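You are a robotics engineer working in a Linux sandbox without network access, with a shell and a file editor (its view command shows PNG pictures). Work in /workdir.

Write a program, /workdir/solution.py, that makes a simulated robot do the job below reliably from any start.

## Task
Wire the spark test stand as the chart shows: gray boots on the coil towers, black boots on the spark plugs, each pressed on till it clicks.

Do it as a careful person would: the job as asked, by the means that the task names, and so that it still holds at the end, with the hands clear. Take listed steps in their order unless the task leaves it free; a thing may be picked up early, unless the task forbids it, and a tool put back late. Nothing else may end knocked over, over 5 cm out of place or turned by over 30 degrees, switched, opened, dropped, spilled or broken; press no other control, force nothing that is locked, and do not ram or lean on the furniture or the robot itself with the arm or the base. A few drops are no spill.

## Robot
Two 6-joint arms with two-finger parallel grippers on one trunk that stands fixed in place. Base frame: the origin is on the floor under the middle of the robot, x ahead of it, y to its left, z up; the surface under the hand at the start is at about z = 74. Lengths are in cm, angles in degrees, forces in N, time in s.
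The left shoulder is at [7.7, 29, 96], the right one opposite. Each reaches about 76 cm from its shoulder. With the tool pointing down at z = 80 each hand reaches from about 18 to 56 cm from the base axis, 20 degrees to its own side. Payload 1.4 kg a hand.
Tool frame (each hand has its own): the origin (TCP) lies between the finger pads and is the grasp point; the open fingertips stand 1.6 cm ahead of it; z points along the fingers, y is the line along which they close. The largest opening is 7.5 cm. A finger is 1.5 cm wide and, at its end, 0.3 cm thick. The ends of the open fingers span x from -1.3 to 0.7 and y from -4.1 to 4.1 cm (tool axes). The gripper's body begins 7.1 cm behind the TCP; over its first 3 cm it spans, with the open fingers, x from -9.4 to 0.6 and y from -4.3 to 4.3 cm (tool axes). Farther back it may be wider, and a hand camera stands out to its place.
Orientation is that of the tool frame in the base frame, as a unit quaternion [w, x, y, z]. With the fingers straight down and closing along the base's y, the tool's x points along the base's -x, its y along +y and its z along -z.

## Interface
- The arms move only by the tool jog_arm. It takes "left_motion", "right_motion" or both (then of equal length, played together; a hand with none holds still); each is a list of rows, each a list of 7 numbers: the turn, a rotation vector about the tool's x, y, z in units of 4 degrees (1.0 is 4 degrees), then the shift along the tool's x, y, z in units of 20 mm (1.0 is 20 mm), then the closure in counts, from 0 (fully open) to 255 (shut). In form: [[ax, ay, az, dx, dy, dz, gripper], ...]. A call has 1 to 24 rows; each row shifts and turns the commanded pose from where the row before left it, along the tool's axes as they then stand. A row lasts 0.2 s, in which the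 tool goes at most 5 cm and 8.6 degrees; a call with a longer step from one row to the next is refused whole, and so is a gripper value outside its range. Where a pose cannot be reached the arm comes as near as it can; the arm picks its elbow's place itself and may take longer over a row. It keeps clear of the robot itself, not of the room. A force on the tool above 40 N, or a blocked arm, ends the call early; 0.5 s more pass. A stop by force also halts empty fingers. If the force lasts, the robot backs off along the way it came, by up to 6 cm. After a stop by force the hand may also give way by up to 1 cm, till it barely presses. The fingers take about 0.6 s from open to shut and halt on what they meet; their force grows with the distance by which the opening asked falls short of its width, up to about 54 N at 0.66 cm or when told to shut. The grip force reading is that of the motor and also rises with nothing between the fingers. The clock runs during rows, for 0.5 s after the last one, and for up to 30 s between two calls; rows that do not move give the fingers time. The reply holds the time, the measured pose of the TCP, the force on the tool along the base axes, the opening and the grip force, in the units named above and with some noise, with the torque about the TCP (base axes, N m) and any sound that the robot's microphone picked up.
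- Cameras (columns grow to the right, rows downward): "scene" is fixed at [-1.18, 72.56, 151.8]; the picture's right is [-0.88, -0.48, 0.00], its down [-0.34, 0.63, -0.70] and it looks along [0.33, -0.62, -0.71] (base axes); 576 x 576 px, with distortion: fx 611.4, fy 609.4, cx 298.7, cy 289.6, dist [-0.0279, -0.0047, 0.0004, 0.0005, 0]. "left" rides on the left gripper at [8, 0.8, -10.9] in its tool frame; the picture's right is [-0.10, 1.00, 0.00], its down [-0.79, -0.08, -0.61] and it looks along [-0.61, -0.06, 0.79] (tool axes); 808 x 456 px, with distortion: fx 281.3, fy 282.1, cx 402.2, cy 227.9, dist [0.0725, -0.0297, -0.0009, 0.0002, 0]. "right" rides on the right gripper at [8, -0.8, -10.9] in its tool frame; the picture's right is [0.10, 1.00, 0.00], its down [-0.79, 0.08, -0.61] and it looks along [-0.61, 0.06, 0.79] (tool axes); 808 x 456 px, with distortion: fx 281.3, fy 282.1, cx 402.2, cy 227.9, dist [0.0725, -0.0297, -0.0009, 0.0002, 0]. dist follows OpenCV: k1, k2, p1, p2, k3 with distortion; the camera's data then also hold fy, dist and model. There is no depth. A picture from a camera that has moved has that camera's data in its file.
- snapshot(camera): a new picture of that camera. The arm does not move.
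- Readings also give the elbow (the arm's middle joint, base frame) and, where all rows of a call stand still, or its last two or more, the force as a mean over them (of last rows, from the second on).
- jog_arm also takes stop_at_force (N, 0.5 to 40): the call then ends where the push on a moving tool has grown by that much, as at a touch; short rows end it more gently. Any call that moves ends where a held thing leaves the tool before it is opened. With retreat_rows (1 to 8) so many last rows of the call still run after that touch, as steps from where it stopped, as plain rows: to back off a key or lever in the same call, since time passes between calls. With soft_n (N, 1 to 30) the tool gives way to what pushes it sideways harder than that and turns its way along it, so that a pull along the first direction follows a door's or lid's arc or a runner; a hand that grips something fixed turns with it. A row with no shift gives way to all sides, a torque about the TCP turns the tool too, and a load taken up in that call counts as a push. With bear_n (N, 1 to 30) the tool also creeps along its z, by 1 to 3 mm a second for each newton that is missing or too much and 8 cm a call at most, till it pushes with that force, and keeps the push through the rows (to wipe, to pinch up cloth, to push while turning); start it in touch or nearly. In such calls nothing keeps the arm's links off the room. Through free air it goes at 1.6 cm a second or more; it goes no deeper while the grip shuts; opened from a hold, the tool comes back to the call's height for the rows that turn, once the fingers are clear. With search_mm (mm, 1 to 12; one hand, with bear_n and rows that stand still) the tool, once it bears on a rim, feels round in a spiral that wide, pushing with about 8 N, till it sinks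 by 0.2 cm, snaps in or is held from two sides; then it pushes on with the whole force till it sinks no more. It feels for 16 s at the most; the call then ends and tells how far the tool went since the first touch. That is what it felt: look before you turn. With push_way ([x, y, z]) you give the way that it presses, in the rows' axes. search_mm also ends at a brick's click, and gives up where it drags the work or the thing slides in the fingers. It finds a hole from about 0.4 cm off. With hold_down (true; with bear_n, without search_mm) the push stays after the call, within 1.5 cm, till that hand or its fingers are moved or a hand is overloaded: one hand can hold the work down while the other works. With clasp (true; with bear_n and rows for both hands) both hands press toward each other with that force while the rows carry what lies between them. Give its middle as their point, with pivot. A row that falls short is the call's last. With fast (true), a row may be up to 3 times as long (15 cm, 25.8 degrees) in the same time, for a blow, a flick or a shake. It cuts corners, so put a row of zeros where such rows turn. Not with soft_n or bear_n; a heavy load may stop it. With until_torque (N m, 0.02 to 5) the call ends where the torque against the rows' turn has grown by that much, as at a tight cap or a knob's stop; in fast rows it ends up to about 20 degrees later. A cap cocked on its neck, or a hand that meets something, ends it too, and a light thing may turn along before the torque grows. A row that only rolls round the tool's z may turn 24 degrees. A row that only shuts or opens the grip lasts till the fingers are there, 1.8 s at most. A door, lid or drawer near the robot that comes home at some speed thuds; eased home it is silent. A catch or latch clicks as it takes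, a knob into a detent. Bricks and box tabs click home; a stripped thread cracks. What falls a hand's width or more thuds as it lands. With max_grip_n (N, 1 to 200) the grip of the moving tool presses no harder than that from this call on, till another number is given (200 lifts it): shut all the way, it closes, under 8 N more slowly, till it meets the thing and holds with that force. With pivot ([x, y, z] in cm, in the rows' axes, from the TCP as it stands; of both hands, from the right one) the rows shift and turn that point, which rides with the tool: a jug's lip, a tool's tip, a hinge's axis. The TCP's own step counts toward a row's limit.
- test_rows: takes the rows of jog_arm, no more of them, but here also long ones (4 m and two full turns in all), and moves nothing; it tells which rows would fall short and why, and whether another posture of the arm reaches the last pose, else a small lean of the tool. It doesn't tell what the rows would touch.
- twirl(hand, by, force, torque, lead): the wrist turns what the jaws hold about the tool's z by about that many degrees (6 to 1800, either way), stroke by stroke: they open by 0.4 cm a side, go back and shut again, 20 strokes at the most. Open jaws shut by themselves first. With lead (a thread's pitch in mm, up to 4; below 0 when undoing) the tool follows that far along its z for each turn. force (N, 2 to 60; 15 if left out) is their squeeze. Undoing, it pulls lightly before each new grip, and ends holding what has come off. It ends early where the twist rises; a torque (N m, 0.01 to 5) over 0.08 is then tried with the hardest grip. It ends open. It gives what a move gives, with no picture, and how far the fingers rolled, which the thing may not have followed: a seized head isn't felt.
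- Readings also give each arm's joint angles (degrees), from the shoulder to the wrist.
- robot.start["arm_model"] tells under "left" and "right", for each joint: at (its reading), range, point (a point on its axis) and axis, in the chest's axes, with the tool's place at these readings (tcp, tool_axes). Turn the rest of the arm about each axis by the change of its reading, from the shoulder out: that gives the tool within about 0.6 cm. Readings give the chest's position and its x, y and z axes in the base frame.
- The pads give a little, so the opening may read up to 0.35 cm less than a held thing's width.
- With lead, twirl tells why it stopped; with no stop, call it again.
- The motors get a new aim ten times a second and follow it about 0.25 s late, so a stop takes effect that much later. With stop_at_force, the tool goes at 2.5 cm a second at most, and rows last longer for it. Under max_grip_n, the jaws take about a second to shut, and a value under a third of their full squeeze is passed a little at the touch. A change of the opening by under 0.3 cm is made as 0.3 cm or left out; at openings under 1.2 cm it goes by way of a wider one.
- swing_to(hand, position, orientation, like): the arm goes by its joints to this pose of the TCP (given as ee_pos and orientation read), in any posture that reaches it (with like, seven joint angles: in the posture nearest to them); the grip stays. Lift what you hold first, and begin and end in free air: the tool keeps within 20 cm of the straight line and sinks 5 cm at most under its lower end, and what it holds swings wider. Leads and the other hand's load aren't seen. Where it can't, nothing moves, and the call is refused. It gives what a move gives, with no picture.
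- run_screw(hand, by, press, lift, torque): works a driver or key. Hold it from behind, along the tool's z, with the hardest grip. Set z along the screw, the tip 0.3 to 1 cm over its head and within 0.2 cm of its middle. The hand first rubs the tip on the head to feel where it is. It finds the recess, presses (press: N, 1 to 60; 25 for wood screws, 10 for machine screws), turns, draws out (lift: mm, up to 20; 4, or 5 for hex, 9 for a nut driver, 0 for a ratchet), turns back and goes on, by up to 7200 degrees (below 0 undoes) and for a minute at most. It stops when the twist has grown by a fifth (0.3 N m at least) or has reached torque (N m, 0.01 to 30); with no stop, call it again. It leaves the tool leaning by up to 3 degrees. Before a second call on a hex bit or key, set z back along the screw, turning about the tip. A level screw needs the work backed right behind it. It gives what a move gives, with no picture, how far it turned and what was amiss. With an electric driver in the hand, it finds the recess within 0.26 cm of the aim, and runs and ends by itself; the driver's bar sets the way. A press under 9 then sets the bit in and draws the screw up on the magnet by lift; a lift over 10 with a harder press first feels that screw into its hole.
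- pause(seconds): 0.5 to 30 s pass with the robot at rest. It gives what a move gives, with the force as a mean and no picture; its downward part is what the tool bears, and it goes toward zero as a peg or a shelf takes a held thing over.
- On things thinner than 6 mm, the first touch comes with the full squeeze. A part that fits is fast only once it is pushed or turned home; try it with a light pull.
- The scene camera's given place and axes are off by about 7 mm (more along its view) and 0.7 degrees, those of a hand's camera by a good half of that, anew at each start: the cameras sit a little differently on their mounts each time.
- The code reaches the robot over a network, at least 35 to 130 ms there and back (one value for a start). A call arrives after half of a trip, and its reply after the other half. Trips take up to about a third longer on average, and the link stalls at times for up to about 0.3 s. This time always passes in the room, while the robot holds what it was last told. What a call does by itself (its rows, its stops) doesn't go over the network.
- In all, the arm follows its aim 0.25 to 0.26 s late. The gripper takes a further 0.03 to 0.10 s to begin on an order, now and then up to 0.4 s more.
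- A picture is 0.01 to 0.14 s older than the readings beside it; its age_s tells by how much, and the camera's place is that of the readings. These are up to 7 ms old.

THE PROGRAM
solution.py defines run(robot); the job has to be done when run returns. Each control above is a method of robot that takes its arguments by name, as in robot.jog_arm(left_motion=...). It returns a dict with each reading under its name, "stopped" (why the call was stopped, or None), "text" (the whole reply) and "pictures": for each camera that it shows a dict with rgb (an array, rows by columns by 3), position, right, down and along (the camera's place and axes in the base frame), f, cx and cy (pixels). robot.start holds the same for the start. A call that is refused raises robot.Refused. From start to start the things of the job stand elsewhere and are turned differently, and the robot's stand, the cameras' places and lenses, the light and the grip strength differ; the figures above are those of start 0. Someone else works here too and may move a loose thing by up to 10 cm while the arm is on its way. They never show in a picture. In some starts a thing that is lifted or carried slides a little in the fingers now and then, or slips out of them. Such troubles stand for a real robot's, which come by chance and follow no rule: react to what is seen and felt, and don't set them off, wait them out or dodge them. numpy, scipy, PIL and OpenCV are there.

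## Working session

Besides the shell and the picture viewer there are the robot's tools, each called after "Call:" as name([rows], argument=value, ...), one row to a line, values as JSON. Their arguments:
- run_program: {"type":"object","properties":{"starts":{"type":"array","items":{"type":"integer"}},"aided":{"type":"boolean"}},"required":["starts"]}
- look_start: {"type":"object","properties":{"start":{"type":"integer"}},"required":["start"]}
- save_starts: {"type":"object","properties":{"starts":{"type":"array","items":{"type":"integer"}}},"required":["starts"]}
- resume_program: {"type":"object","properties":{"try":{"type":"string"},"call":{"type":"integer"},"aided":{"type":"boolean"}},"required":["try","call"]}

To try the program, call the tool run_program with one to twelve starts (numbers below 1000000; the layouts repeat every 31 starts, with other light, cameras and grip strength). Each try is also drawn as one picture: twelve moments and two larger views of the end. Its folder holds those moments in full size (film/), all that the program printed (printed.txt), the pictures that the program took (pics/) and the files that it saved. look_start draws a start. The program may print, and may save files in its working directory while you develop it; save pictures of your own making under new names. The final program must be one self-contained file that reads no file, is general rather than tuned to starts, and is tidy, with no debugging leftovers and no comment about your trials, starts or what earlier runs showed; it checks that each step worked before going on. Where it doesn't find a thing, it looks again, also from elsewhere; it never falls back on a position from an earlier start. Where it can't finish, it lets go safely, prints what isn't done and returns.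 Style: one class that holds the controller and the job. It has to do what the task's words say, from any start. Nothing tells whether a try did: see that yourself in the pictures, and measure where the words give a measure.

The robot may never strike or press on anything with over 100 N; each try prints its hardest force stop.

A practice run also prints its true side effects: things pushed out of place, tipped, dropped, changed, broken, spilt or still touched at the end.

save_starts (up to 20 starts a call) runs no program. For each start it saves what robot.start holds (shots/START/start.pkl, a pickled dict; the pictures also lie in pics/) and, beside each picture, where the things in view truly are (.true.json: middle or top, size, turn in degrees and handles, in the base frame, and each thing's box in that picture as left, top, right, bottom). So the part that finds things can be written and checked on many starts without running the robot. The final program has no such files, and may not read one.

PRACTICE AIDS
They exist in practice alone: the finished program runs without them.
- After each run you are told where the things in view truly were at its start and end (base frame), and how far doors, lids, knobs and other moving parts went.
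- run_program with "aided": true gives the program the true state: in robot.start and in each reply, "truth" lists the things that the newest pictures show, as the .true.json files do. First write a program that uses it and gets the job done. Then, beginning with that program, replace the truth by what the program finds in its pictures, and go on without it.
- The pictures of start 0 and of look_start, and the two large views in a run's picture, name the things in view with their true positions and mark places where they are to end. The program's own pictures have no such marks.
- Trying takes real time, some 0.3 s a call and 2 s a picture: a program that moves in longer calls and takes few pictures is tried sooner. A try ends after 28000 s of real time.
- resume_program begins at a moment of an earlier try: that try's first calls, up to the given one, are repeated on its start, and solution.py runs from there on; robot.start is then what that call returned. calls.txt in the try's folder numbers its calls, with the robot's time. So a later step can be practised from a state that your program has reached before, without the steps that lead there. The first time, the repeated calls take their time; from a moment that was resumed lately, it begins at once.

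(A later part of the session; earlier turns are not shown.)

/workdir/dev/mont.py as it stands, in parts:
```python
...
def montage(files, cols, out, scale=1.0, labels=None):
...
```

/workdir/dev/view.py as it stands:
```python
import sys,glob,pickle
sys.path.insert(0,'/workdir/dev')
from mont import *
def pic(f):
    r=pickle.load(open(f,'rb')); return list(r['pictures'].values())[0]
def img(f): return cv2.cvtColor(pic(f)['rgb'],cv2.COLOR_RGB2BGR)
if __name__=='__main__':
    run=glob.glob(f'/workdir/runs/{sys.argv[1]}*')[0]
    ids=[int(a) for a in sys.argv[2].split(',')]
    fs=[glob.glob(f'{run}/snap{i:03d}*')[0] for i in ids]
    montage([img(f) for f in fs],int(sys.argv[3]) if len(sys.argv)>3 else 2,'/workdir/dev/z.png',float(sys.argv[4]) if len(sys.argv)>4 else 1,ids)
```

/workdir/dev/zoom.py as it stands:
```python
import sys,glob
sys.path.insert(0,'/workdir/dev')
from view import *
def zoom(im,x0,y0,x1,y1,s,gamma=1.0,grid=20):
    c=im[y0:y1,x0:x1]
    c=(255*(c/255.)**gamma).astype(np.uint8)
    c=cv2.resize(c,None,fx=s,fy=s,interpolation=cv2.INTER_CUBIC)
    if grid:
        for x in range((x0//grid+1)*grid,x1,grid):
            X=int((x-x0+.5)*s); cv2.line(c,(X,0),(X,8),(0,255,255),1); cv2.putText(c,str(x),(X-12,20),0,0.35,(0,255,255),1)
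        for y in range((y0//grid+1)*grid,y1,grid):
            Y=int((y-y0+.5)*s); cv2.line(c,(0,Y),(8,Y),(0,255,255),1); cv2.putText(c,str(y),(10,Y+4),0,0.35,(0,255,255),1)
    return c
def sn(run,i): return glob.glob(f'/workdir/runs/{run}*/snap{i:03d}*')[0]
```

Call:
resume_program(try="005_start1", call=33)

```text
start 1: the program ran to its end; ended at 38 s after 16 calls; force stops 0; side effects: ht lead a is still touched; picture: runs/006_start1/film.png
truly, at the start (base frame, cm): red ignition lead middle [38.1, 23.1, 74.5]; gray boot middle [34.6, 13.7, 75.0], turned 18.0 degrees; black boot middle [38.9, 12.6, 74.9], turned 98.0 degrees; red ignition lead middle [38.6, -36.0, 74.5]; gray boot middle [32.9, -28.1, 75.0], turned 51.0 degrees; black boot middle [36.5, -25.5, 74.9], turned 58.0 degrees; red ignition lead middle [47.1, 30.9, 74.5]; gray boot middle [42.9, 21.7, 75.0], turned 14.0 degrees; black boot middle [47.2, 20.3, 74.9], turned 95.0 degrees; red ignition lead middle [46.8, -44.2, 74.5]; gray boot middle [41.9, -35.4, 75.0], turned -168.0 degrees; black boot middle [46.0, -33.7, 74.9], turned 35.0 degrees; red ignition lead middle [63.7, 14.8, 75.0]; gray boot middle [58.9, 6.7, 75.1], turned 1.0 degrees; black boot middle [62.6, 4.2, 74.9], turned 17.0 degrees; red ignition lead middle [59.1, -28.8, 74.5]
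truly, at the end (base frame, cm): red ignition lead middle [28.5, 9.7, 75.5]; gray boot middle [39.0, 7.6, 77.3], turned -7.0 degrees; black boot middle [37.3, 16.2, 74.8], turned 112.0 degrees; red ignition lead middle [38.6, -36.0, 74.5]; gray boot middle [32.9, -28.1, 75.0], turned 51.0 degrees; black boot middle [36.5, -25.5, 74.9], turned 58.0 degrees; red ignition lead middle [47.1, 30.9, 74.5]; gray boot middle [42.9, 21.7, 75.0], turned 14.0 degrees; black boot middle [47.2, 20.3, 74.9], turned 95.0 degrees; red ignition lead middle [46.8, -44.2, 74.5]; gray boot middle [41.9, -35.4, 75.0], turned -168.0 degrees; black boot middle [46.0, -33.7, 74.9], turned 35.0 degrees; red ignition lead middle [63.7, 14.8, 75.0]; gray boot middle [58.9, 6.7, 75.1], turned 1.0 degrees; black boot middle [62.6, 4.2, 74.9], turned 17.0 degrees; red ignition lead middle [59.1, -28.8, 74.5]
ne []
t=27.5 left at [38.4   7.62 78.73] err [0.   0.02 0.03] rot [-0.3 -0.1  0.3] F [-2.5, 1.5, 0.4] gap 1.91 53.3 q [38.7, 27.8, 0.0, 119.3, 8.5, 108.2, 35.1] None []
t=28.7 left at [38.79  7.66 78.76] err [-0.01  0.06  0.06] rot [-0.3 -0.1  0.3] F [-3.8, 0.2, 0.8] gap 1.91 53.4 q [38.3, 28.2, 0.0, 118.5, 8.8, 108.1, 34.7] None []
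t=29.9 left at [39.23  7.64 78.79] err [0.03 0.04 0.09] rot [-0.3 -0.1  0.3] F [-2.1, 0.7, 0.6] gap 1.91 53.4 q [37.9, 28.6, 0.0, 117.6, 9.0, 107.9, 34.3] None []
t=31.1 left at [39.46  7.66 78.74] err [-0.14  0.06  0.04] rot [-0.2  0.1  0.2] F [-2.3, 0.6, 1.1] gap 1.91 53.0 q [37.6, 29.2, 0.0, 116.9, 9.3, 107.7, 34.0] None []
t=32.2 left at [39.54  7.67 78.6 ] err [-0.46  0.07 -0.1 ] rot [ 0.   1.2 -0.1] F [-4.2, 2.3, 1.2] gap 1.91 53.0 q [37.3, 29.9, 0.0, 115.7, 10.9, 107.1, 33.6] None []
t=33.4 left at [39.57  7.7  78.5 ] err [-0.83  0.1  -0.2 ] rot [ 0.3  1.9 -0.2] F [-6.1, 1.0, 1.9] gap 1.91 53.3 q [37.0, 30.3, 0.0, 115.0, 11.6, 106.6, 33.4] None []
t=34.6 left at [39.61  7.74 78.46] err [-1.19  0.14 -0.24] rot [ 0.1  2.9 -0.4] F [-7.6, 2.6, 2.9] gap 1.91 52.9 q [36.6, 30.7, 0.0, 114.2, 12.7, 105.6, 33.0] None []
t=35.8 left at [39.64  7.79 78.41] err [-1.56  0.19 -0.29] rot [ 0.3  3.9 -0.6] F [-9.2, 0.4, 3.6] gap 1.91 53.2 q [36.3, 31.3, 0.0, 113.1, 14.1, 105.1, 32.7] None []
t=36.9 left at [39.68  7.83 78.33] err [-1.92  0.23 -0.37] rot [ 0.3  4.8 -1. ] F [-9.2, 1.0, 4.4] gap 1.91 53.1 q [36.0, 31.7, 0.0, 112.2, 15.1, 104.3, 32.3] None []
t=38.1 left at [39.7   7.87 78.22] err [-2.3   0.27 -0.48] rot [ 0.5  5.8 -1. ] F [-11.9, -0.2, 5.4] gap 1.91 52.9 q [35.7, 32.4, 0.0, 111.2, 16.4, 103.8, 32.0] None []
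t: 38.1
left_ee_pos: [39.7, 7.87, 78.22]
left_orientation: [0.21, 0.01, 0.978, 0.002]
left_force: [-11.9, -0.2, 5.4]
left_mean force: [-12.79, 1.7, 6.79]
left_moment: [0.08, -0.09, 0.04]
left_finger_gap: 1.91
left_gripper_force: 52.9
left_joint angles: [35.7, 32.4, 0.0, 111.2, 16.4, 103.8, 32.0]
left_elbow: [19.13, 20.59, 118.29]
right_ee_pos: [29.96, -17.84, 87.97]
right_orientation: [0.171, -0.17, 0.97, 0.034]
right_force: [-0.2, 0.1, -0.7]
right_mean force: [-0.25, -0.14, 0.18]
right_moment: [0.01, 0.02, 0.0]
right_finger_gap: 7.5
right_gripper_force: 0.0
right_joint angles: [27.0, -5.0, 0.0, 132.7, 32.3, 92.0, 6.8]
right_elbow: [5.72, -30.1, 122.29]
left joints allow a turn about the tool's z of: [150.0, -80.0]
chest position: [-0.02, 0.0, 95.99]
chest axes: [[1.0, 0.0, 0.0002], [0.0, 1.0, 0.0], [-0.0002, 0.0, 1.0]]
```

```bash
cd /workdir; ls runs
```

```text
002_start1
004_start1
005_start1
006_start1
```

```bash
cd /workdir; head -3 runs/006_start1/printed.txt | cut -c1-600; ls runs/006_start1; python3 -c "
import sys; sys.path.insert(0,'dev')
from zoom import *
montage([zoom(img(sn('005',21)),320,150,470,290,4,0.6,0)]+[zoom(img(sn('006',i)),320,150,470,290,4,0.6,0) for i in (0,1,2)]+[zoom(img(sn('006',3)),210,300,360,440,4,0.6,0),zoom(img(sn('006',4)),490,170,640,310,4,0.6,0)],3,'dev/z.png')
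"
```

```text
dict_keys(['stopped', 'text', 't', 'left_ee_pos', 'left_orientation', 'left_force', 'left_mean force', 'left_moment', 'left_finger_gap', 'left_gripper_force', 'left_joint angles', 'left_elbow', 'right_ee_pos', 'right_orientation', 'right_force', 'right_mean force', 'right_moment', 'right_finger_gap', 'right_gripper_force', 'right_joint angles', 'right_elbow', "left joints allow a turn about the tool's z of", 'chest position', 'chest axes', 'pictures', 'arm_model'])
t=26.4 left at [38.02  7.64 78.78] err [0.02 0.04 0.08] rot [-0.3 -0.1  0.3] F [-1.2, 1.2, -0.2] gap 1.87 53.2 q [39.1, 27.2, 0.0, 120.1, 8.4, 108.4, 35.4] None []
t=27.5 left at [38.4   7.62 78.73] err [0.   0.02 0.03] rot [-0.3 -0.1  0.3] F [-2.5, 1.5, 0.4] gap 1.91 53.3 q [38.7, 27.8, 0.0, 119.3, 8.5, 108.2, 35.1] None []
calls.txt
film
film.png
pics
printed.txt
snap000_left.pkl
snap001_left.pkl
snap002_left.pkl
snap003_scene.pkl
snap004_right.pkl
solution.py
```

View /workdir/dev/z.png

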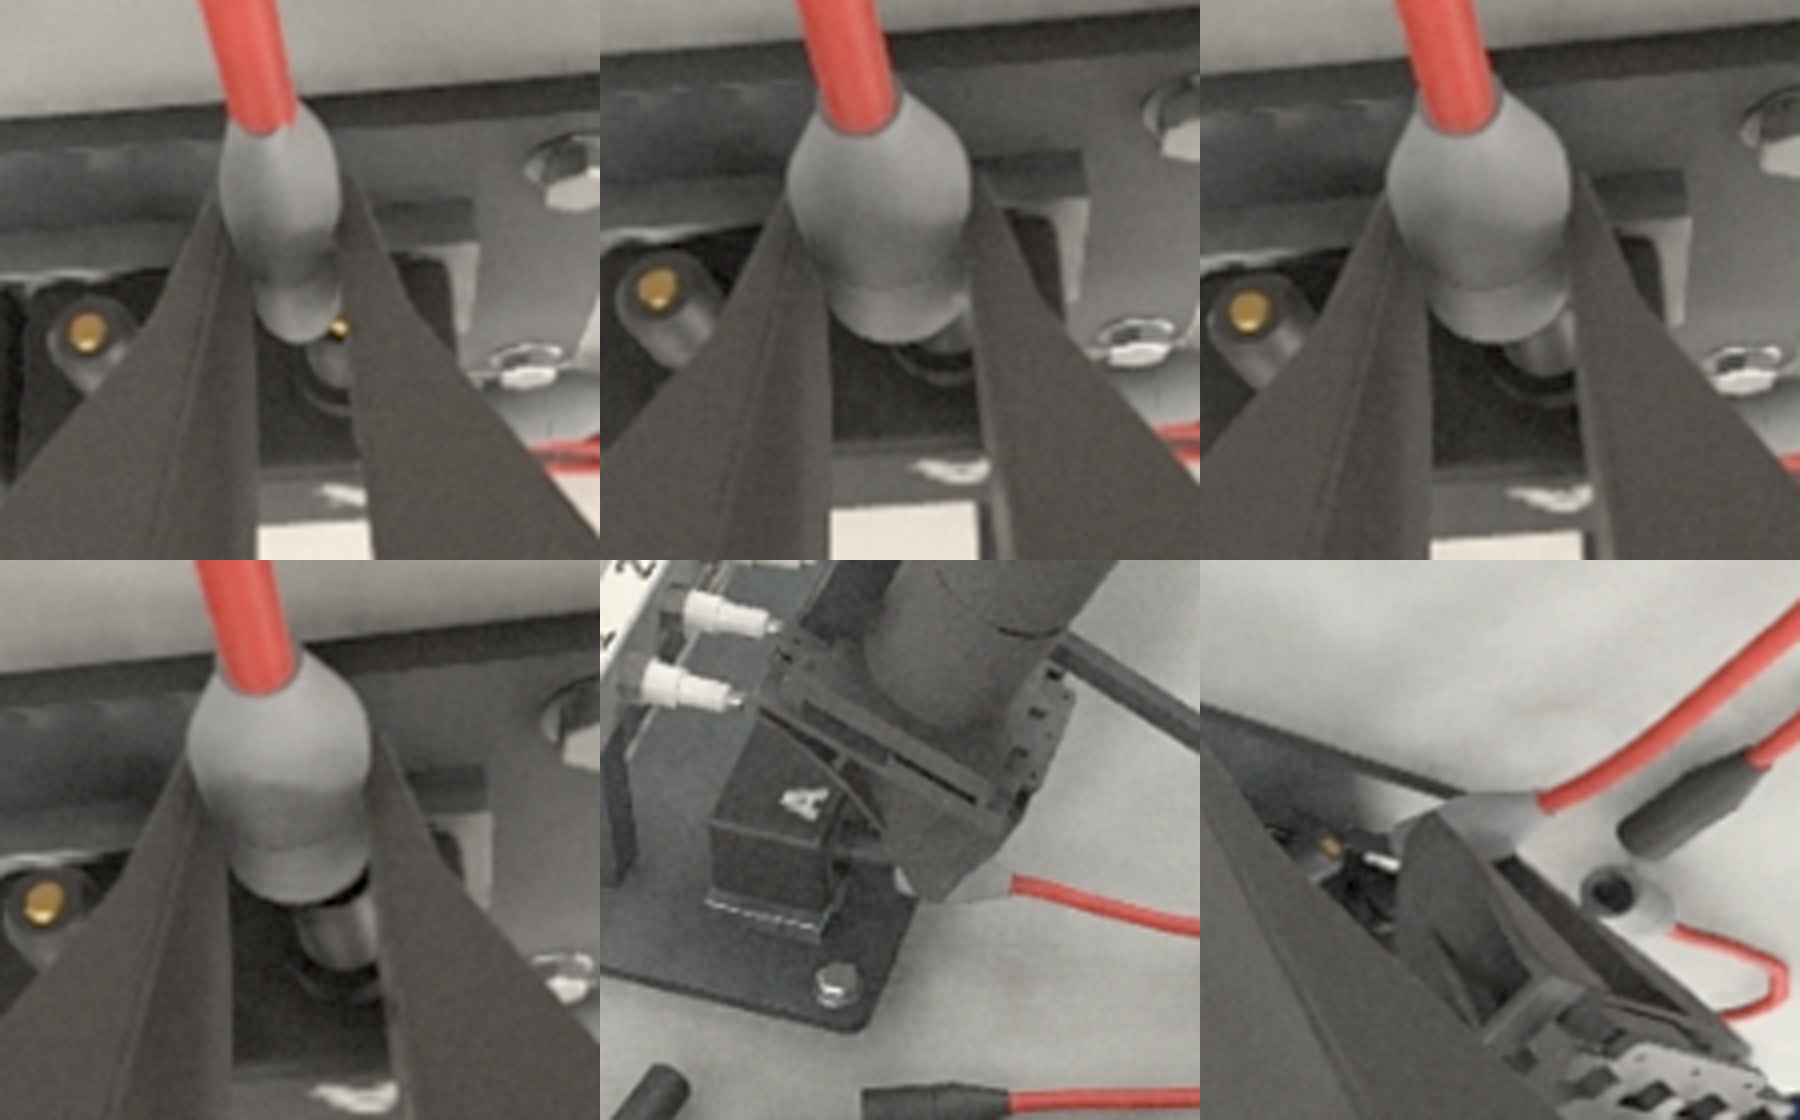

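```bash
cd /workdir; python3 -c "
import sys; sys.path.insert(0,'dev')
from zoom import *
montage([zoom(img(sn('005',3)),430,30,808,330,2.5,0.6),zoom(img(sn('005',6)),420,0,798,300,2.5,0.6),zoom(img(sn('005',1)),430,110,808,410,2.5,0.6),zoom(img(sn('005',13)),60,0,438,300,2.5,0.6)],2,'dev/z.png')
"
```

```text
(no output)
```

View /workdir/dev/z.png

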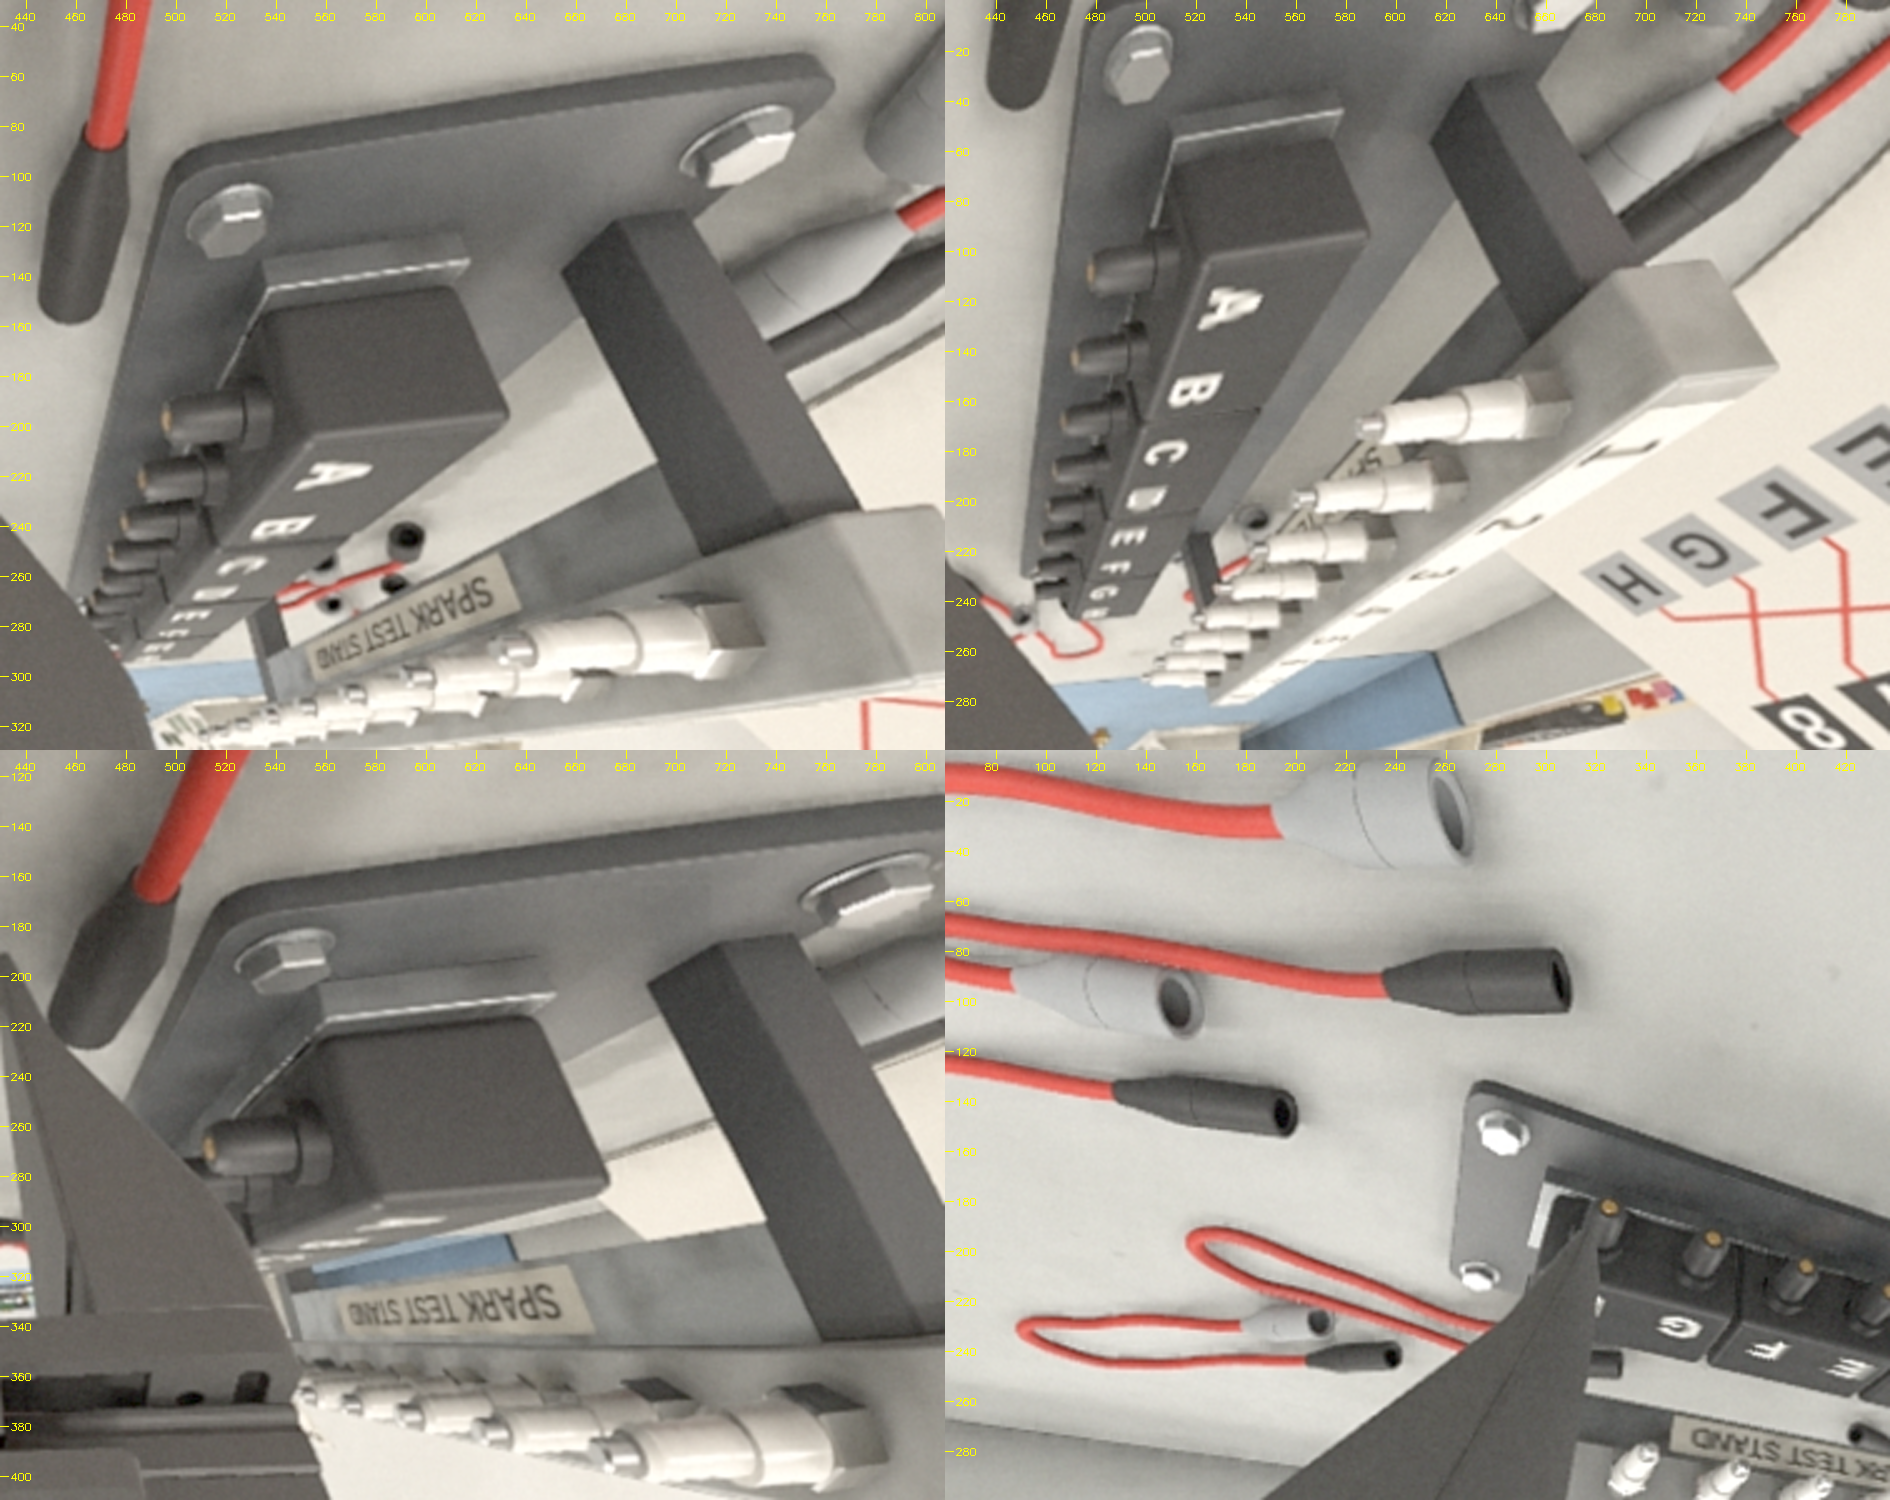

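```bash
cd /workdir; mkdir -p src; cat > src/a_head.py <<'EOF'
import itertools

import cv2
import numpy as np
from scipy import ndimage
from scipy.spatial.transform import Rotation

cv2.setNumThreads(1)
X, Y, Z = np.eye(3)


# ---------------------------------------------------------------- geometry

def unit(v):
    v = np.asarray(v, float)
    return v / np.maximum(np.linalg.norm(v, axis=-1, keepdims=True), 1e-12)


def turn(vector):
    """Rotation matrix of a rotation vector in radians."""
    return cv2.Rodrigues(np.asarray(vector, float))[0]


def turn_of(matrix):
    return Rotation.from_matrix(matrix).as_rotvec()


def frame(rotation=np.eye(3), origin=(0, 0, 0)):
    pose = np.eye(4)
    pose[:3, :3], pose[:3, 3] = rotation, origin
    return pose


def inverse(pose):
    return frame(pose[:3, :3].T, -pose[:3, :3].T @ pose[:3, 3])


def apply(pose, points):
    return np.asarray(points, float) @ pose[:3, :3].T + pose[:3, 3]


def nudge(step):
    """Small motion: rotation vector, then shift."""
    return frame(turn(step[:3]), step[3:6])


def step_of(pose):
    return np.r_[turn_of(pose[:3, :3]), pose[:3, 3]]


def across(axis):
    """Two unit vectors square to an axis; the first one is level."""
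    first = unit(np.cross(Z if abs(axis[2]) < 0.99 else X, axis))
    return first, np.cross(axis, first)
EOF
cat > src/b_vision.py <<'EOF'


# ------------------------------------------------------------------ vision

class View:
    """One picture with its lens, the camera's pose and the maps derived from it."""

    def __init__(self, picture):
        self.rgb = np.asarray(picture["rgb"])
        self.focal = np.array([picture["f"], picture.get("fy", picture["f"])], float)
        self.centre = np.array([picture["cx"], picture["cy"]], float)
        self.dist = np.asarray(picture.get("dist", np.zeros(5)), float)
        left, _, right = np.linalg.svd(np.array([picture[k] for k in ("right", "down", "along")], float).T)
        self.read = frame(left @ right, picture["position"])
        self.pose = self.read.copy()
        self.colour = cv2.GaussianBlur(self.rgb.astype(np.float32), (0, 0), 0.6)
        self.light = self.colour.mean(axis=2)
        red, green, blue = np.moveaxis(self.colour, 2, 0)
        self.redness = (red - 2 * green + blue) / (red + 25)
        self.red = (self.redness > 0.3) & (red - green > 22) & (red > 1.5 * blue)
        self.hidden = np.zeros(self.light.shape, bool)

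    def pixels(self, local):
        """Pixels of points given in the camera's own frame; far outside if they are behind it."""
        depth = local[..., 2:]
        flat = local[..., :2] / np.maximum(depth, 1e-3)
        x, y = flat[..., 0], flat[..., 1]
        rr = np.minimum(x * x + y * y, 2.9)
        k1, k2, p1, p2, k3 = self.dist
        gain = 1 + rr * (k1 + rr * (k2 + rr * k3))
        bent = np.stack([x * gain + 2 * p1 * x * y + p2 * (rr + 2 * x * x),
                         y * gain + 2 * p2 * x * y + p1 * (rr + 2 * y * y)], axis=-1)
        return np.where(depth > 0.3, np.clip(bent, -9, 9) * self.focal + self.centre, -9999.0)

    def project(self, points):
        return self.pixels((np.asarray(points, float) - self.pose[:3, 3]) @ self.pose[:3, :3])

    def rays(self, pixels):
        """Unit rays through pixels, in the frame that the pose refers to."""
        pixels = np.asarray(pixels, float)
        local = np.concatenate([(pixels - self.centre) / self.focal, np.ones(pixels.shape[:-1] + (1,))], axis=-1)
        for _ in range(8):
            local[..., :2] += (pixels - self.pixels(local)) / self.focal
        return unit(local) @ self.pose[:3, :3].T

    def at_height(self, pixels, height):
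        rays, eye = self.rays(pixels), self.pose[:3, 3]
        return eye + rays * ((height - eye[2]) / np.minimum(rays[..., 2:], -1e-3))

    def sample(self, image, pixels):
        spots = np.asarray(pixels, np.float32).reshape(-1, 2)
        padded = np.zeros((-(-max(len(spots), 1) // 1024) * 1024, 2), np.float32)
        padded[:len(spots)] = spots
        values = cv2.remap(image, padded.reshape(-1, 1024, 2), None, cv2.INTER_LINEAR,
                           borderMode=cv2.BORDER_REPLICATE)
        return values.reshape((-1,) + image.shape[2:])[:len(spots)].reshape(pixels.shape[:-1] + image.shape[2:])

    def flagged(self, mask, pixels):
        """Whether pixels lie on a mask or outside the picture."""
        column, row = np.moveaxis(np.rint(pixels).astype(int), -1, 0)
        rows, columns = mask.shape
        outside = (column < 2) | (row < 2) | (column >= columns - 2) | (row >= rows - 2)
        return outside | mask[np.clip(row, 0, rows - 1), np.clip(column, 0, columns - 1)]


def grown(mask, pixels):
    kernel = cv2.getStructuringElement(cv2.MORPH_ELLIPSE, (2 * pixels + 1,) * 2)
    return cv2.dilate(mask.astype(np.uint8), kernel) > 0


class Model:
    """Boxes and turned shapes, each with a shade from 0 (black) to 1 (white)."""

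    def __init__(self):
        self.boxes, self.cones = [], []

    def box(self, x, y, z, shade, edges=True):
        self.boxes.append((np.array([x[0], y[0], z[0]]), np.array([x[1], y[1], z[1]]), shade, edges))

    def turned(self, origin, axis, profile, shade, edges=True):
        for (s0, r0), (s1, r1) in zip(profile, profile[1:]):
            if s1 > s0:
                self.cones.append((np.asarray(origin) + s0 * axis, axis, s1 - s0, r0, r1, shade, edges))

    def cast(self, eye, rays):
        """Distance to, and shade of, what each ray meets first; the table's where it meets nothing."""
        rays = rays.astype(np.float32)
        reach, shades = [np.full((len(rays), 1), 1e3, np.float32)], [TABLE_SHADE]
        if self.boxes:
            low, high, shade, _ = map(np.array, zip(*self.boxes))
            slope = 1 / np.where(np.abs(rays) < 1e-9, 1e-9, rays)
            near, far = np.full((2, len(rays), len(low)), [[[0.0]], [[1e3]]], np.float32)
            for k in range(3):
                ends = [np.outer(slope[:, k], (side[:, k] - eye[k]).astype(np.float32)) for side in (low, high)]
                near, far = np.maximum(near, np.minimum(*ends)), np.minimum(far, np.maximum(*ends))
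            reach.append(np.where(near < far, near, 2e3))
            shades += list(shade)
        if self.cones:
            base, axis, length, r0, r1, shade, _ = map(np.array, zip(*self.cones))
            middle = base + axis * length[:, None] / 2 - eye
            bound = np.maximum(r0, r1) ** 2 + length ** 2 / 4
            ray, k = np.nonzero((middle ** 2).sum(1) - (rays @ middle.T) ** 2 < bound)
            offset, way = eye - base[k], rays[ray].astype(float)
            s, ds = (offset * axis[k]).sum(1), (way * axis[k]).sum(1) + 1e-12
            taper = ((r1 - r0) / length)[k]
            radius = r0[k] + taper * s
            a = 1 - ds ** 2 * (1 + taper ** 2)
            b = (offset * way).sum(1) - s * ds - radius * taper * ds
            c = (offset ** 2).sum(1) - s ** 2 - radius ** 2
            enter, leave = np.sort([-s / ds, (length[k] - s) / ds], axis=0)
            wall = (-b - np.sqrt(np.maximum(b * b - a * c, 0))) / a
            hit = np.where((b * b > a * c) & (wall > enter) & (wall < leave), wall, 2e3)
            hit = np.where(a * enter ** 2 + 2 * b * enter + c < 0, enter, hit)
            table = np.full((len(rays), len(base)), 2e3, np.float32)
            table[ray, k] = np.where(hit > 0, hit, 2e3)
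            reach.append(table)
            shades += list(shade)
        reach = np.hstack(reach)
        first = reach.argmin(axis=1)
        return reach[np.arange(len(rays)), first], np.array(shades)[first]

    def edges(self, eye, counts=None):
        """Points and tangents along all edges and outlines as seen from the eye, hidden or not."""
        points, tangents = [], []
        for low, high, _, drawn in self.boxes:
            for k in range(3) if drawn else ():
                count = int(round(high[k] - low[k]) * 1.5)
                i, j = (k + 1) % 3, (k + 2) % 3
                for u, v in itertools.product((low[i], high[i]), (low[j], high[j])):
                    line = np.zeros((count, 3))
                    line[:, k], line[:, i], line[:, j] = np.linspace(low[k] + 0.4, high[k] - 0.4, count), u, v
                    points.append(line)
                    tangents.append(np.tile(np.eye(3)[k], (count, 1)))
        drawn = [cone[:5] for cone in self.cones if cone[6]]
        if drawn:
            outline = turned_edges(eye, *map(np.array, zip(*drawn)))
            points.append(outline[0].reshape(-1, 3))
            tangents.append(outline[1].reshape(-1, 3))
        return np.vstack(points), np.vstack(tangents)


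def turned_edges(eye, base, axis, length, r0, r1, along=3, around=10):
    """For each cone: points and tangents on its two outlines, then on its two rims."""
    offset = eye - base
    s = (offset * axis).sum(1)
    flat = offset - s[:, None] * axis
    toward = unit(flat)
    aside = np.cross(axis, toward)
    cosine = np.clip((r0 + (r1 - r0) / length * s) / (np.linalg.norm(flat, axis=1) + 1e-9), -1, 1)[:, None]
    share = ((np.arange(along) + 0.5) / along)[None, :, None]
    angle = ((np.arange(around) + 0.5) * 2 * np.pi / around)[None, :, None]
    tip = base + axis * length[:, None]
    points, tangents = [], []
    for sign in (1, -1):
        radial = cosine * toward + sign * np.sqrt(1 - cosine ** 2) * aside
        start, end = base + r0[:, None] * radial, tip + r1[:, None] * radial
        points.append(start[:, None] + share * (end - start)[:, None])
        tangents.append(np.repeat(unit(end - start)[:, None], along, axis=1))
    for middle, radius in ((base, r0), (tip, r1)):
        radial = np.cos(angle) * toward[:, None] + np.sin(angle) * aside[:, None]
        points.append(middle[:, None] + radius[:, None, None] * radial)
        tangents.append(np.cross(axis[:, None], radial))
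    return np.concatenate(points, axis=1), np.concatenate(tangents, axis=1)


def normals_in(view, points, tangents):
    """Pixels of edge points and the edges' unit normals in the picture."""
    pixels = view.project(points)
    way = unit(view.project(points + 0.02 * tangents) - pixels)
    return pixels, np.stack([-way[:, 1], way[:, 0]], axis=1)


def clear_edges(view, model, blocked):
    """The model's edges that show with contrast: their indices, points, tangents and signs."""
    eye = view.pose[:3, 3]
    points, tangents = model.edges(eye)
    pixels, normals = normals_in(view, points, tangents)
    index = np.flatnonzero(~view.flagged(blocked, pixels))
    distance = np.linalg.norm(points[index] - eye, axis=1)
    index = index[model.cast(eye, unit(points[index] - eye))[0] > distance - 0.25]
    beside = pixels[index, None] + np.array([-2.2, -0.5, 0.5, 2.2])[:, None] * normals[index, None]
    shade = model.cast(eye, view.rays(beside).reshape(-1, 3))[1].reshape(-1, 4)
    inner, outer = shade[:, 2] - shade[:, 1], shade[:, 3] - shade[:, 0]
    keep = (np.abs(inner) > 0.21) & (outer * np.sign(inner) > 0.21)
    index = index[keep]
    return index, points[index], tangents[index], np.sign(inner[keep])


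def edge_profiles(view, pixels, normals, signs, span, blocked):
    """How much like the expected edge the picture is, every half pixel along each normal."""
    offsets = np.arange(-span - 1, span + 1.01, 0.5)
    spots = pixels[:, None] + offsets[:, None] * normals[:, None]
    sideways = np.stack([normals[:, 1], -normals[:, 0]], axis=1)[:, None]
    light = sum(view.sample(view.light, spots + k * sideways) for k in (-1, 0, 1)) / 3
    slope = (light[:, 4:] - light[:, :-4]) * signs[:, None]
    slope = np.where(signs[:, None] == 0, np.abs(light[:, 4:] - light[:, :-4]), slope)
    contrast = slope / (light[:, 4:] + light[:, :-4] + 20)
    return offsets[2:-2], slope, np.where(view.flagged(blocked, spots[:, 2:-2]), 0, contrast)


def edge_peaks(offsets, slope, contrast, least=0.03):
    """Offsets and strengths (0 to 1) of the local maxima in each profile."""
    before, here, after = slope[:, :-2], slope[:, 1:-1], slope[:, 2:]
    peak = (here >= before) & (here > after) & (contrast[:, 1:-1] > least)
    shift = 0.25 * (before - after) / np.minimum(before - 2 * here + after, -1e-6)
    strength = np.where(peak, np.tanh(contrast[:, 1:-1] / (4 * least)), 0)
    best = np.argsort(-strength, axis=1)[:, :8]
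    return (np.take_along_axis(offsets[1:-1] + np.clip(shift, -0.5, 0.5), best, axis=1),
            np.take_along_axis(strength, best, axis=1))


def settle(jacobian, places, strength, widths, prior, pull, step):
    """Parameter step that brings edges onto peaks, by softly matching them at shrinking widths.

    prior is the information matrix and pull the step that it favours. Returns the step, the
    information that the edges give, and each edge's weight.
    """
    for width in widths:
        miss = places - (jacobian @ step)[:, None]
        belief = strength * np.exp(-0.5 * (miss / width) ** 2)
        total = belief.sum(axis=1)
        weight = total / (total + 0.15)
        aim = (belief * places).sum(axis=1) / np.maximum(total, 1e-9)
        scaled = jacobian.T * (weight / (width + 0.4) ** 2)
        step = np.linalg.solve(scaled @ jacobian + prior, scaled @ aim + prior @ pull)
    return step, scaled @ jacobian, weight


def track(view, model, blocked, span, spread):
    """Refine the view's pose on the model's edges; spread is how far it may be off (rad, cm).

    Returns the share of edges found, their number and the pose's information matrix.
    """
    first = view.pose.copy()
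    prior = np.diag(np.repeat(spread, 3) ** -2.0)
    result = 0.0, 0, prior
    for reach in (span, 4):
        _, points, tangents, signs = clear_edges(view, model, blocked)
        if len(points) < 25:
            break
        pixels, normals = normals_in(view, points, tangents)
        local = apply(inverse(view.pose), points)
        jacobian = np.stack([((view.pixels(apply(nudge(-1e-4 * e), local)) - pixels) * normals).sum(1) / 1e-4
                             for e in np.eye(6)], axis=1)
        places, strength = edge_peaks(*edge_profiles(view, pixels, normals, signs, reach, blocked))
        pull = step_of(inverse(view.pose) @ first)
        start = np.zeros(6)
        if reach > 4:
            grid = np.arange(-0.7 * reach, 0.71 * reach, 1.5) / view.focal[0]
            steps = np.array([(a, b, 0, 0, 0, 0) for a in grid for b in grid])
            miss = places[None].astype(np.float32) - (steps @ jacobian.T)[:, :, None].astype(np.float32)
            start = steps[(strength * (np.abs(miss) < 2)).max(axis=2).sum(axis=1).argmax()]
        widths = (3, 3, 2.2, 2.2, 1.6, 1.6, 1.2, 1.2, 0.9, 0.9) if reach > 4 else (1.2, 1.2, 0.9, 0.7, 0.7, 0.6, 0.6)
        step, information, weight = settle(jacobian, places, strength, widths, prior, pull, start)
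        view.pose = view.pose @ nudge(step)
        result = float((weight > 0.5).mean()), int((weight > 0.5).sum()), information
    return result
EOF
cat > dev/stand_fit.py <<'EOF'
import sys; sys.path.insert(0,'/workdir/dev')
from zoom import *
TABLE_SHADE=0.65
exec(open('/workdir/src/a_head.py').read()+open('/workdir/src/b_vision.py').read())
G=dict(px0=-0.3,px1=12.7,py=19.7,pz=0.6,kx0=2.4,kx1=6.6,ky=15.7,kz=5.7,zt=3.73,rb=0.2,zp=10.2,
 qx0=10.5,qx1=12.1,qy0=14.3,qy1=15.9,rx0=10.5,rx1=13,ry=16.6,rz0=8.8,rz1=11.6,sx0=10.8,sx1=12.8,sy=15.8,
 lx=12.1,lz0=6.5,lz1=8.5,ly=7.0,t0=6.2,t1=6.8,t2=8.4,t3=9.7,r0=0.3,r1=0.5,r2=0.65)
def build(g):
    m=Model()
    m.box((g['px0'],g['px1']),(-g['py'],g['py']),(0,g['pz']),0.2)
    m.box((g['kx0'],g['kx1']),(-g['ky'],g['ky']),(0.6,g['kz']),0.15)
    m.box((g['rx0'],g['rx1']),(-g['ry'],g['ry']),(g['rz0'],g['rz1']),0.45)
    m.box((g['sx0'],g['sx1']),(-g['sy'],g['sy']),(g['rz1'],g['rz1']+.01),0.9)
    m.box((g['lx'],g['lx']+.3),(-14.3,14.3),(g['lz0'],g['lz1']),0.2)
    m.box((g['lx']-.01,g['lx']),(-g['ly'],g['ly']),(g['lz0']+.02,g['lz1']),0.45)
    for s in (1,-1):
        m.box((g['qx0'],g['qx1']),sorted((s*g['qy0'],s*g['qy1'])),(0.6,8.8),0.15)
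        for x in (1.1,11.3): m.turned((x,s*18.25,0),Z,[(0.6,.8),(1.2,.7)],0.4,False)
    for i in range(8):
        y=14-4*i
        m.turned((0,y,g['zt']),X,[(0,.4),(.3,.58),(2.4,.62)],0.15,False)
        m.turned((0,y,g['zt']),X,[(-.01,g['rb']),(0,g['rb'])],0.5)
        m.turned((0,y,g['zp']),X,[(g['t0'],g['r0']),(g['t1'],g['r0'])],0.7,False)
        m.turned((0,y,g['zp']),X,[(g['t1'],g['r1']),(g['t2'],g['r1']),(g['t2'],g['r2']),(g['t3'],g['r2'])],0.9)
        m.turned((0,y,g['zp']),X,[(g['t3'],.8),(10.5,.8)],0.7,False)
    return m
def gripmask(v):
    dark=(v.light<95).astype(np.uint8)
    return None
def overlay(v,m,blocked,out=None,s=2,crop=None,all_=False):
    im=cv2.resize((255*(v.rgb[...,::-1]/255.)**.7).astype(np.uint8),None,fx=s,fy=s,interpolation=cv2.INTER_CUBIC)
    _,P,T,sg=clear_edges(v,m,blocked)
    if all_:
        eye=v.pose[:3,3]; Q,_=m.edges(eye); Q=Q[m.cast(eye,unit(Q-eye))[0]>np.linalg.norm(Q-eye,axis=1)-.1]
        for u in v.project(Q): cv2.circle(im,tuple(np.rint((u+.5)*s-.5).astype(int)),1,(255,128,0),-1)
    for u in v.project(P): cv2.circle(im,tuple(np.rint((u+.5)*s-.5).astype(int)),1,(0,255,0),-1)
    if crop: im=im[crop[1]*s:crop[3]*s,crop[0]*s:crop[2]*s]
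    return im
S=frame(turn([0,0,0.005]),[40.5,-6.4,74])
if __name__=='__main__':
    import time
    m=build(G); ims=[]
    for run,i in [('004',5),('004',14),('004',10),('005',3),('005',6),('005',13)]:
        v=View(pic(sn(run,i))); v.pose=inverse(S)@v.read
        t=time.time(); r=track(v,m,grown(v.red,2),16,(0.05,1.0)); print(r[:2],time.time()-t,np.round(step_of(inverse(v.read)@S@v.pose)*[57.3,57.3,57.3,1,1,1],2))
        ims.append(overlay(v,m,grown(v.red,2),all_=True,crop=(430,0,808,400) if (run,i) in (('005',3),('005',6)) else (60,100,438,420) if i!=14 else (280,100,658,420)))
    montage(ims,3,'/workdir/dev/z.png',0.85)
EOF
python3 dev/stand_fit.py
```

```text
(0.6550522648083623, 376) 0.06296586990356445 [ 0.42  0.49 -0.32 -0.04  0.    0.17]
(0.5624161073825503, 419) 0.05863451957702637 [-0.17  1.18  0.08 -0.41 -0.8   0.65]
(0.4951590594744122, 358) 0.050420284271240234 [ 0.01  2.03 -0.43 -0.77 -0.37 -0.89]
(0.5170731707317073, 212) 0.04114818572998047 [-0.24  0.39  0.22 -0.2   0.18  0.47]
(0.7665441176470589, 417) 0.04036688804626465 [ 0.17  0.36 -0.66  0.09  0.48  0.34]
(0.6339522546419099, 478) 0.05593371391296387 [ 0.48  0.83  0.33  0.01 -0.11  0.25]
```

View /workdir/dev/z.png

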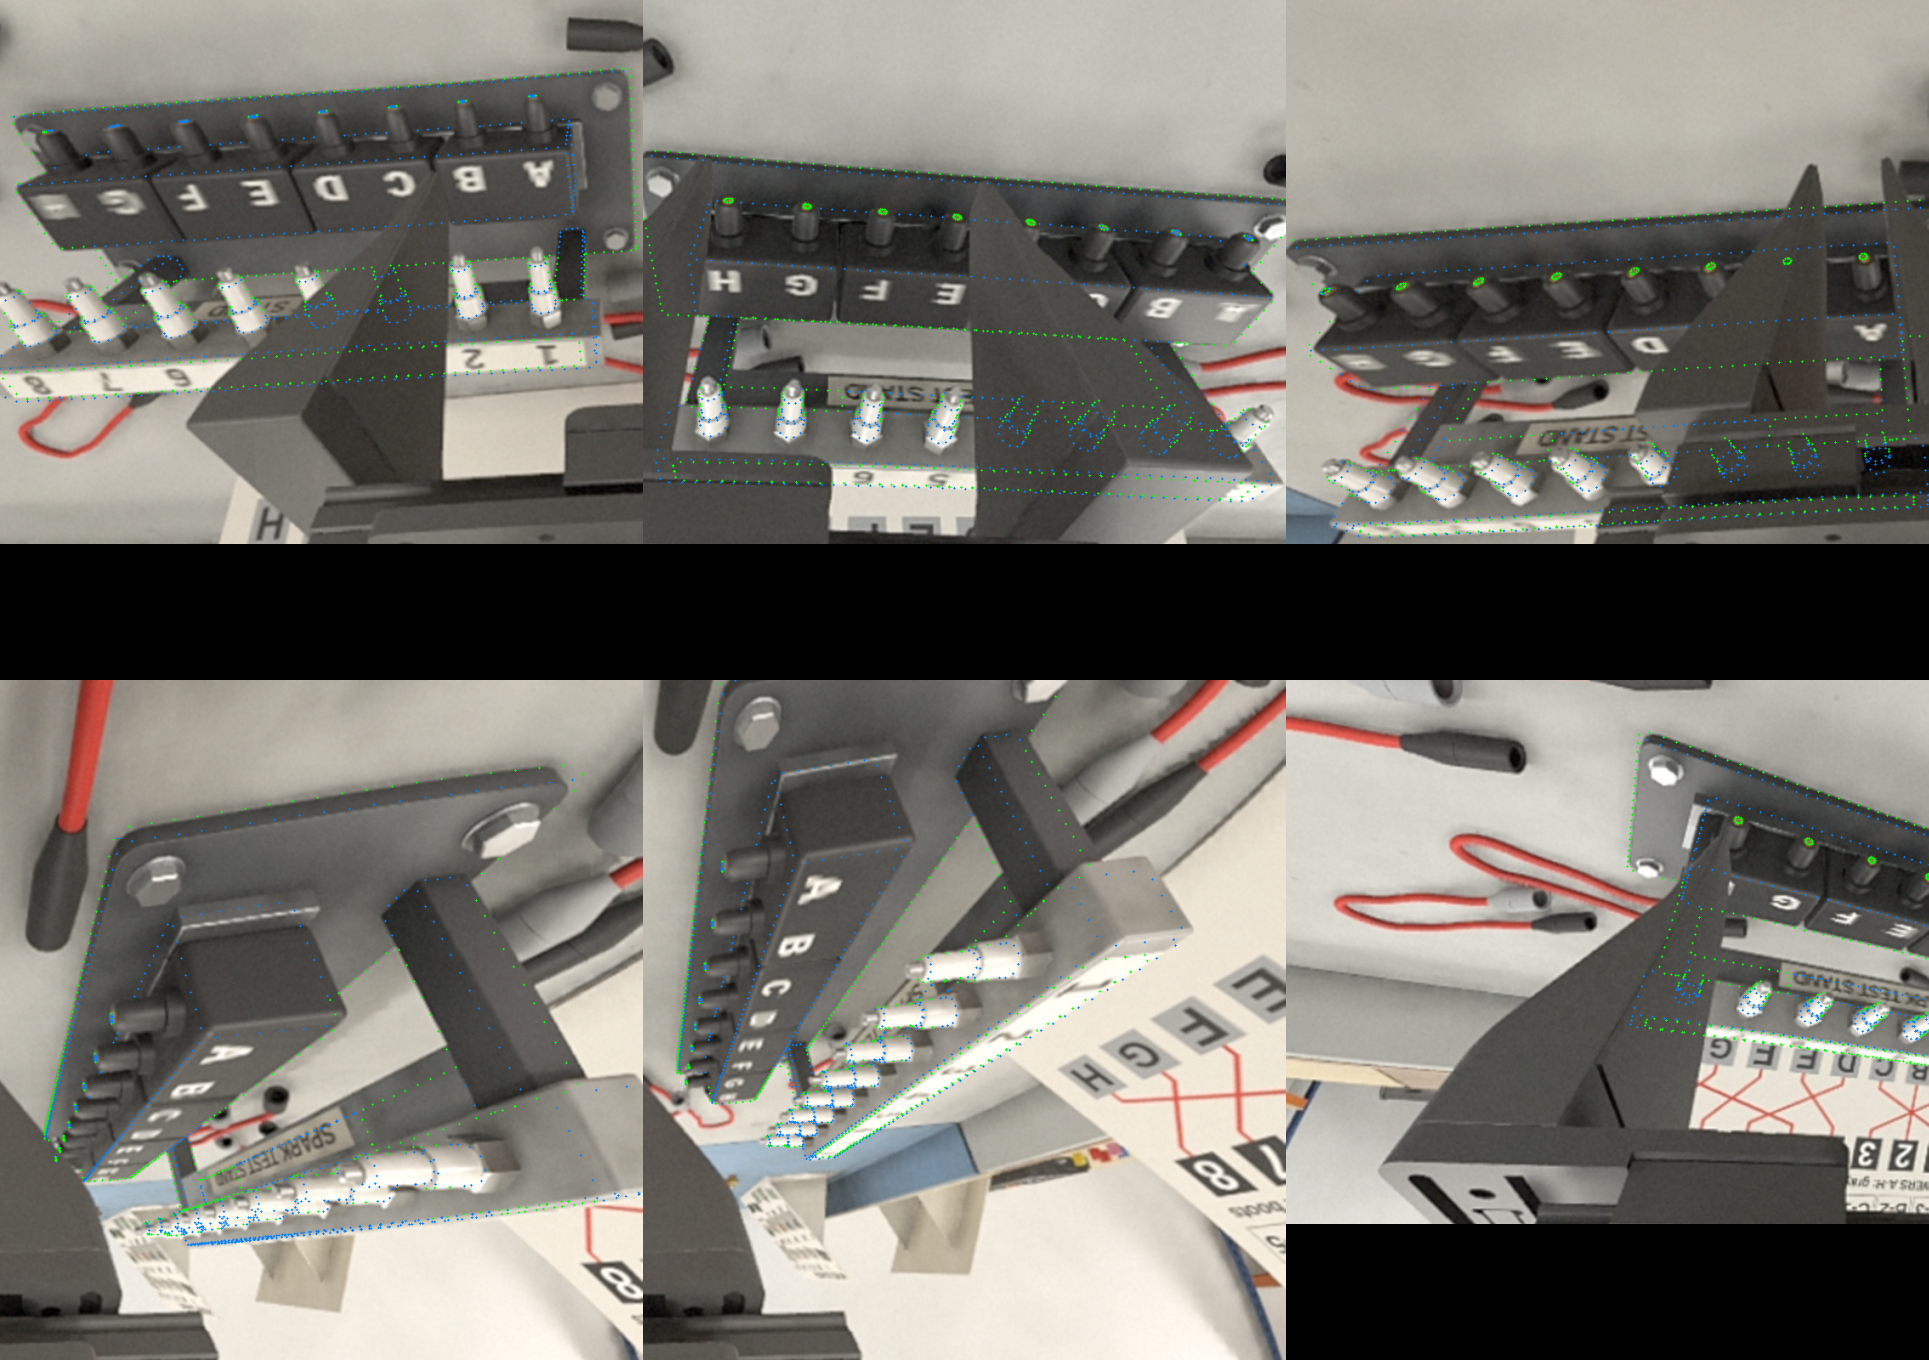

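```bash
cd /workdir; python3 -c "
import sys; sys.path.insert(0,'dev')
from zoom import *
montage([zoom(img(sn('004',7)),150,170,650,456,1.9,0.55),zoom(img(sn('004',17)),100,170,650,456,1.9,0.55),zoom(img(sn('005',1)),150,170,650,456,1.9,0.55),zoom(img(sn('004',18)),100,170,650,456,1.9,0.55),zoom(img(sn('005',9)),150,170,650,456,1.9,0.55),zoom(img(sn('004',20)),100,170,650,456,1.9,0.55)],2,'dev/z.png')
"
```

```text
(no output)
```

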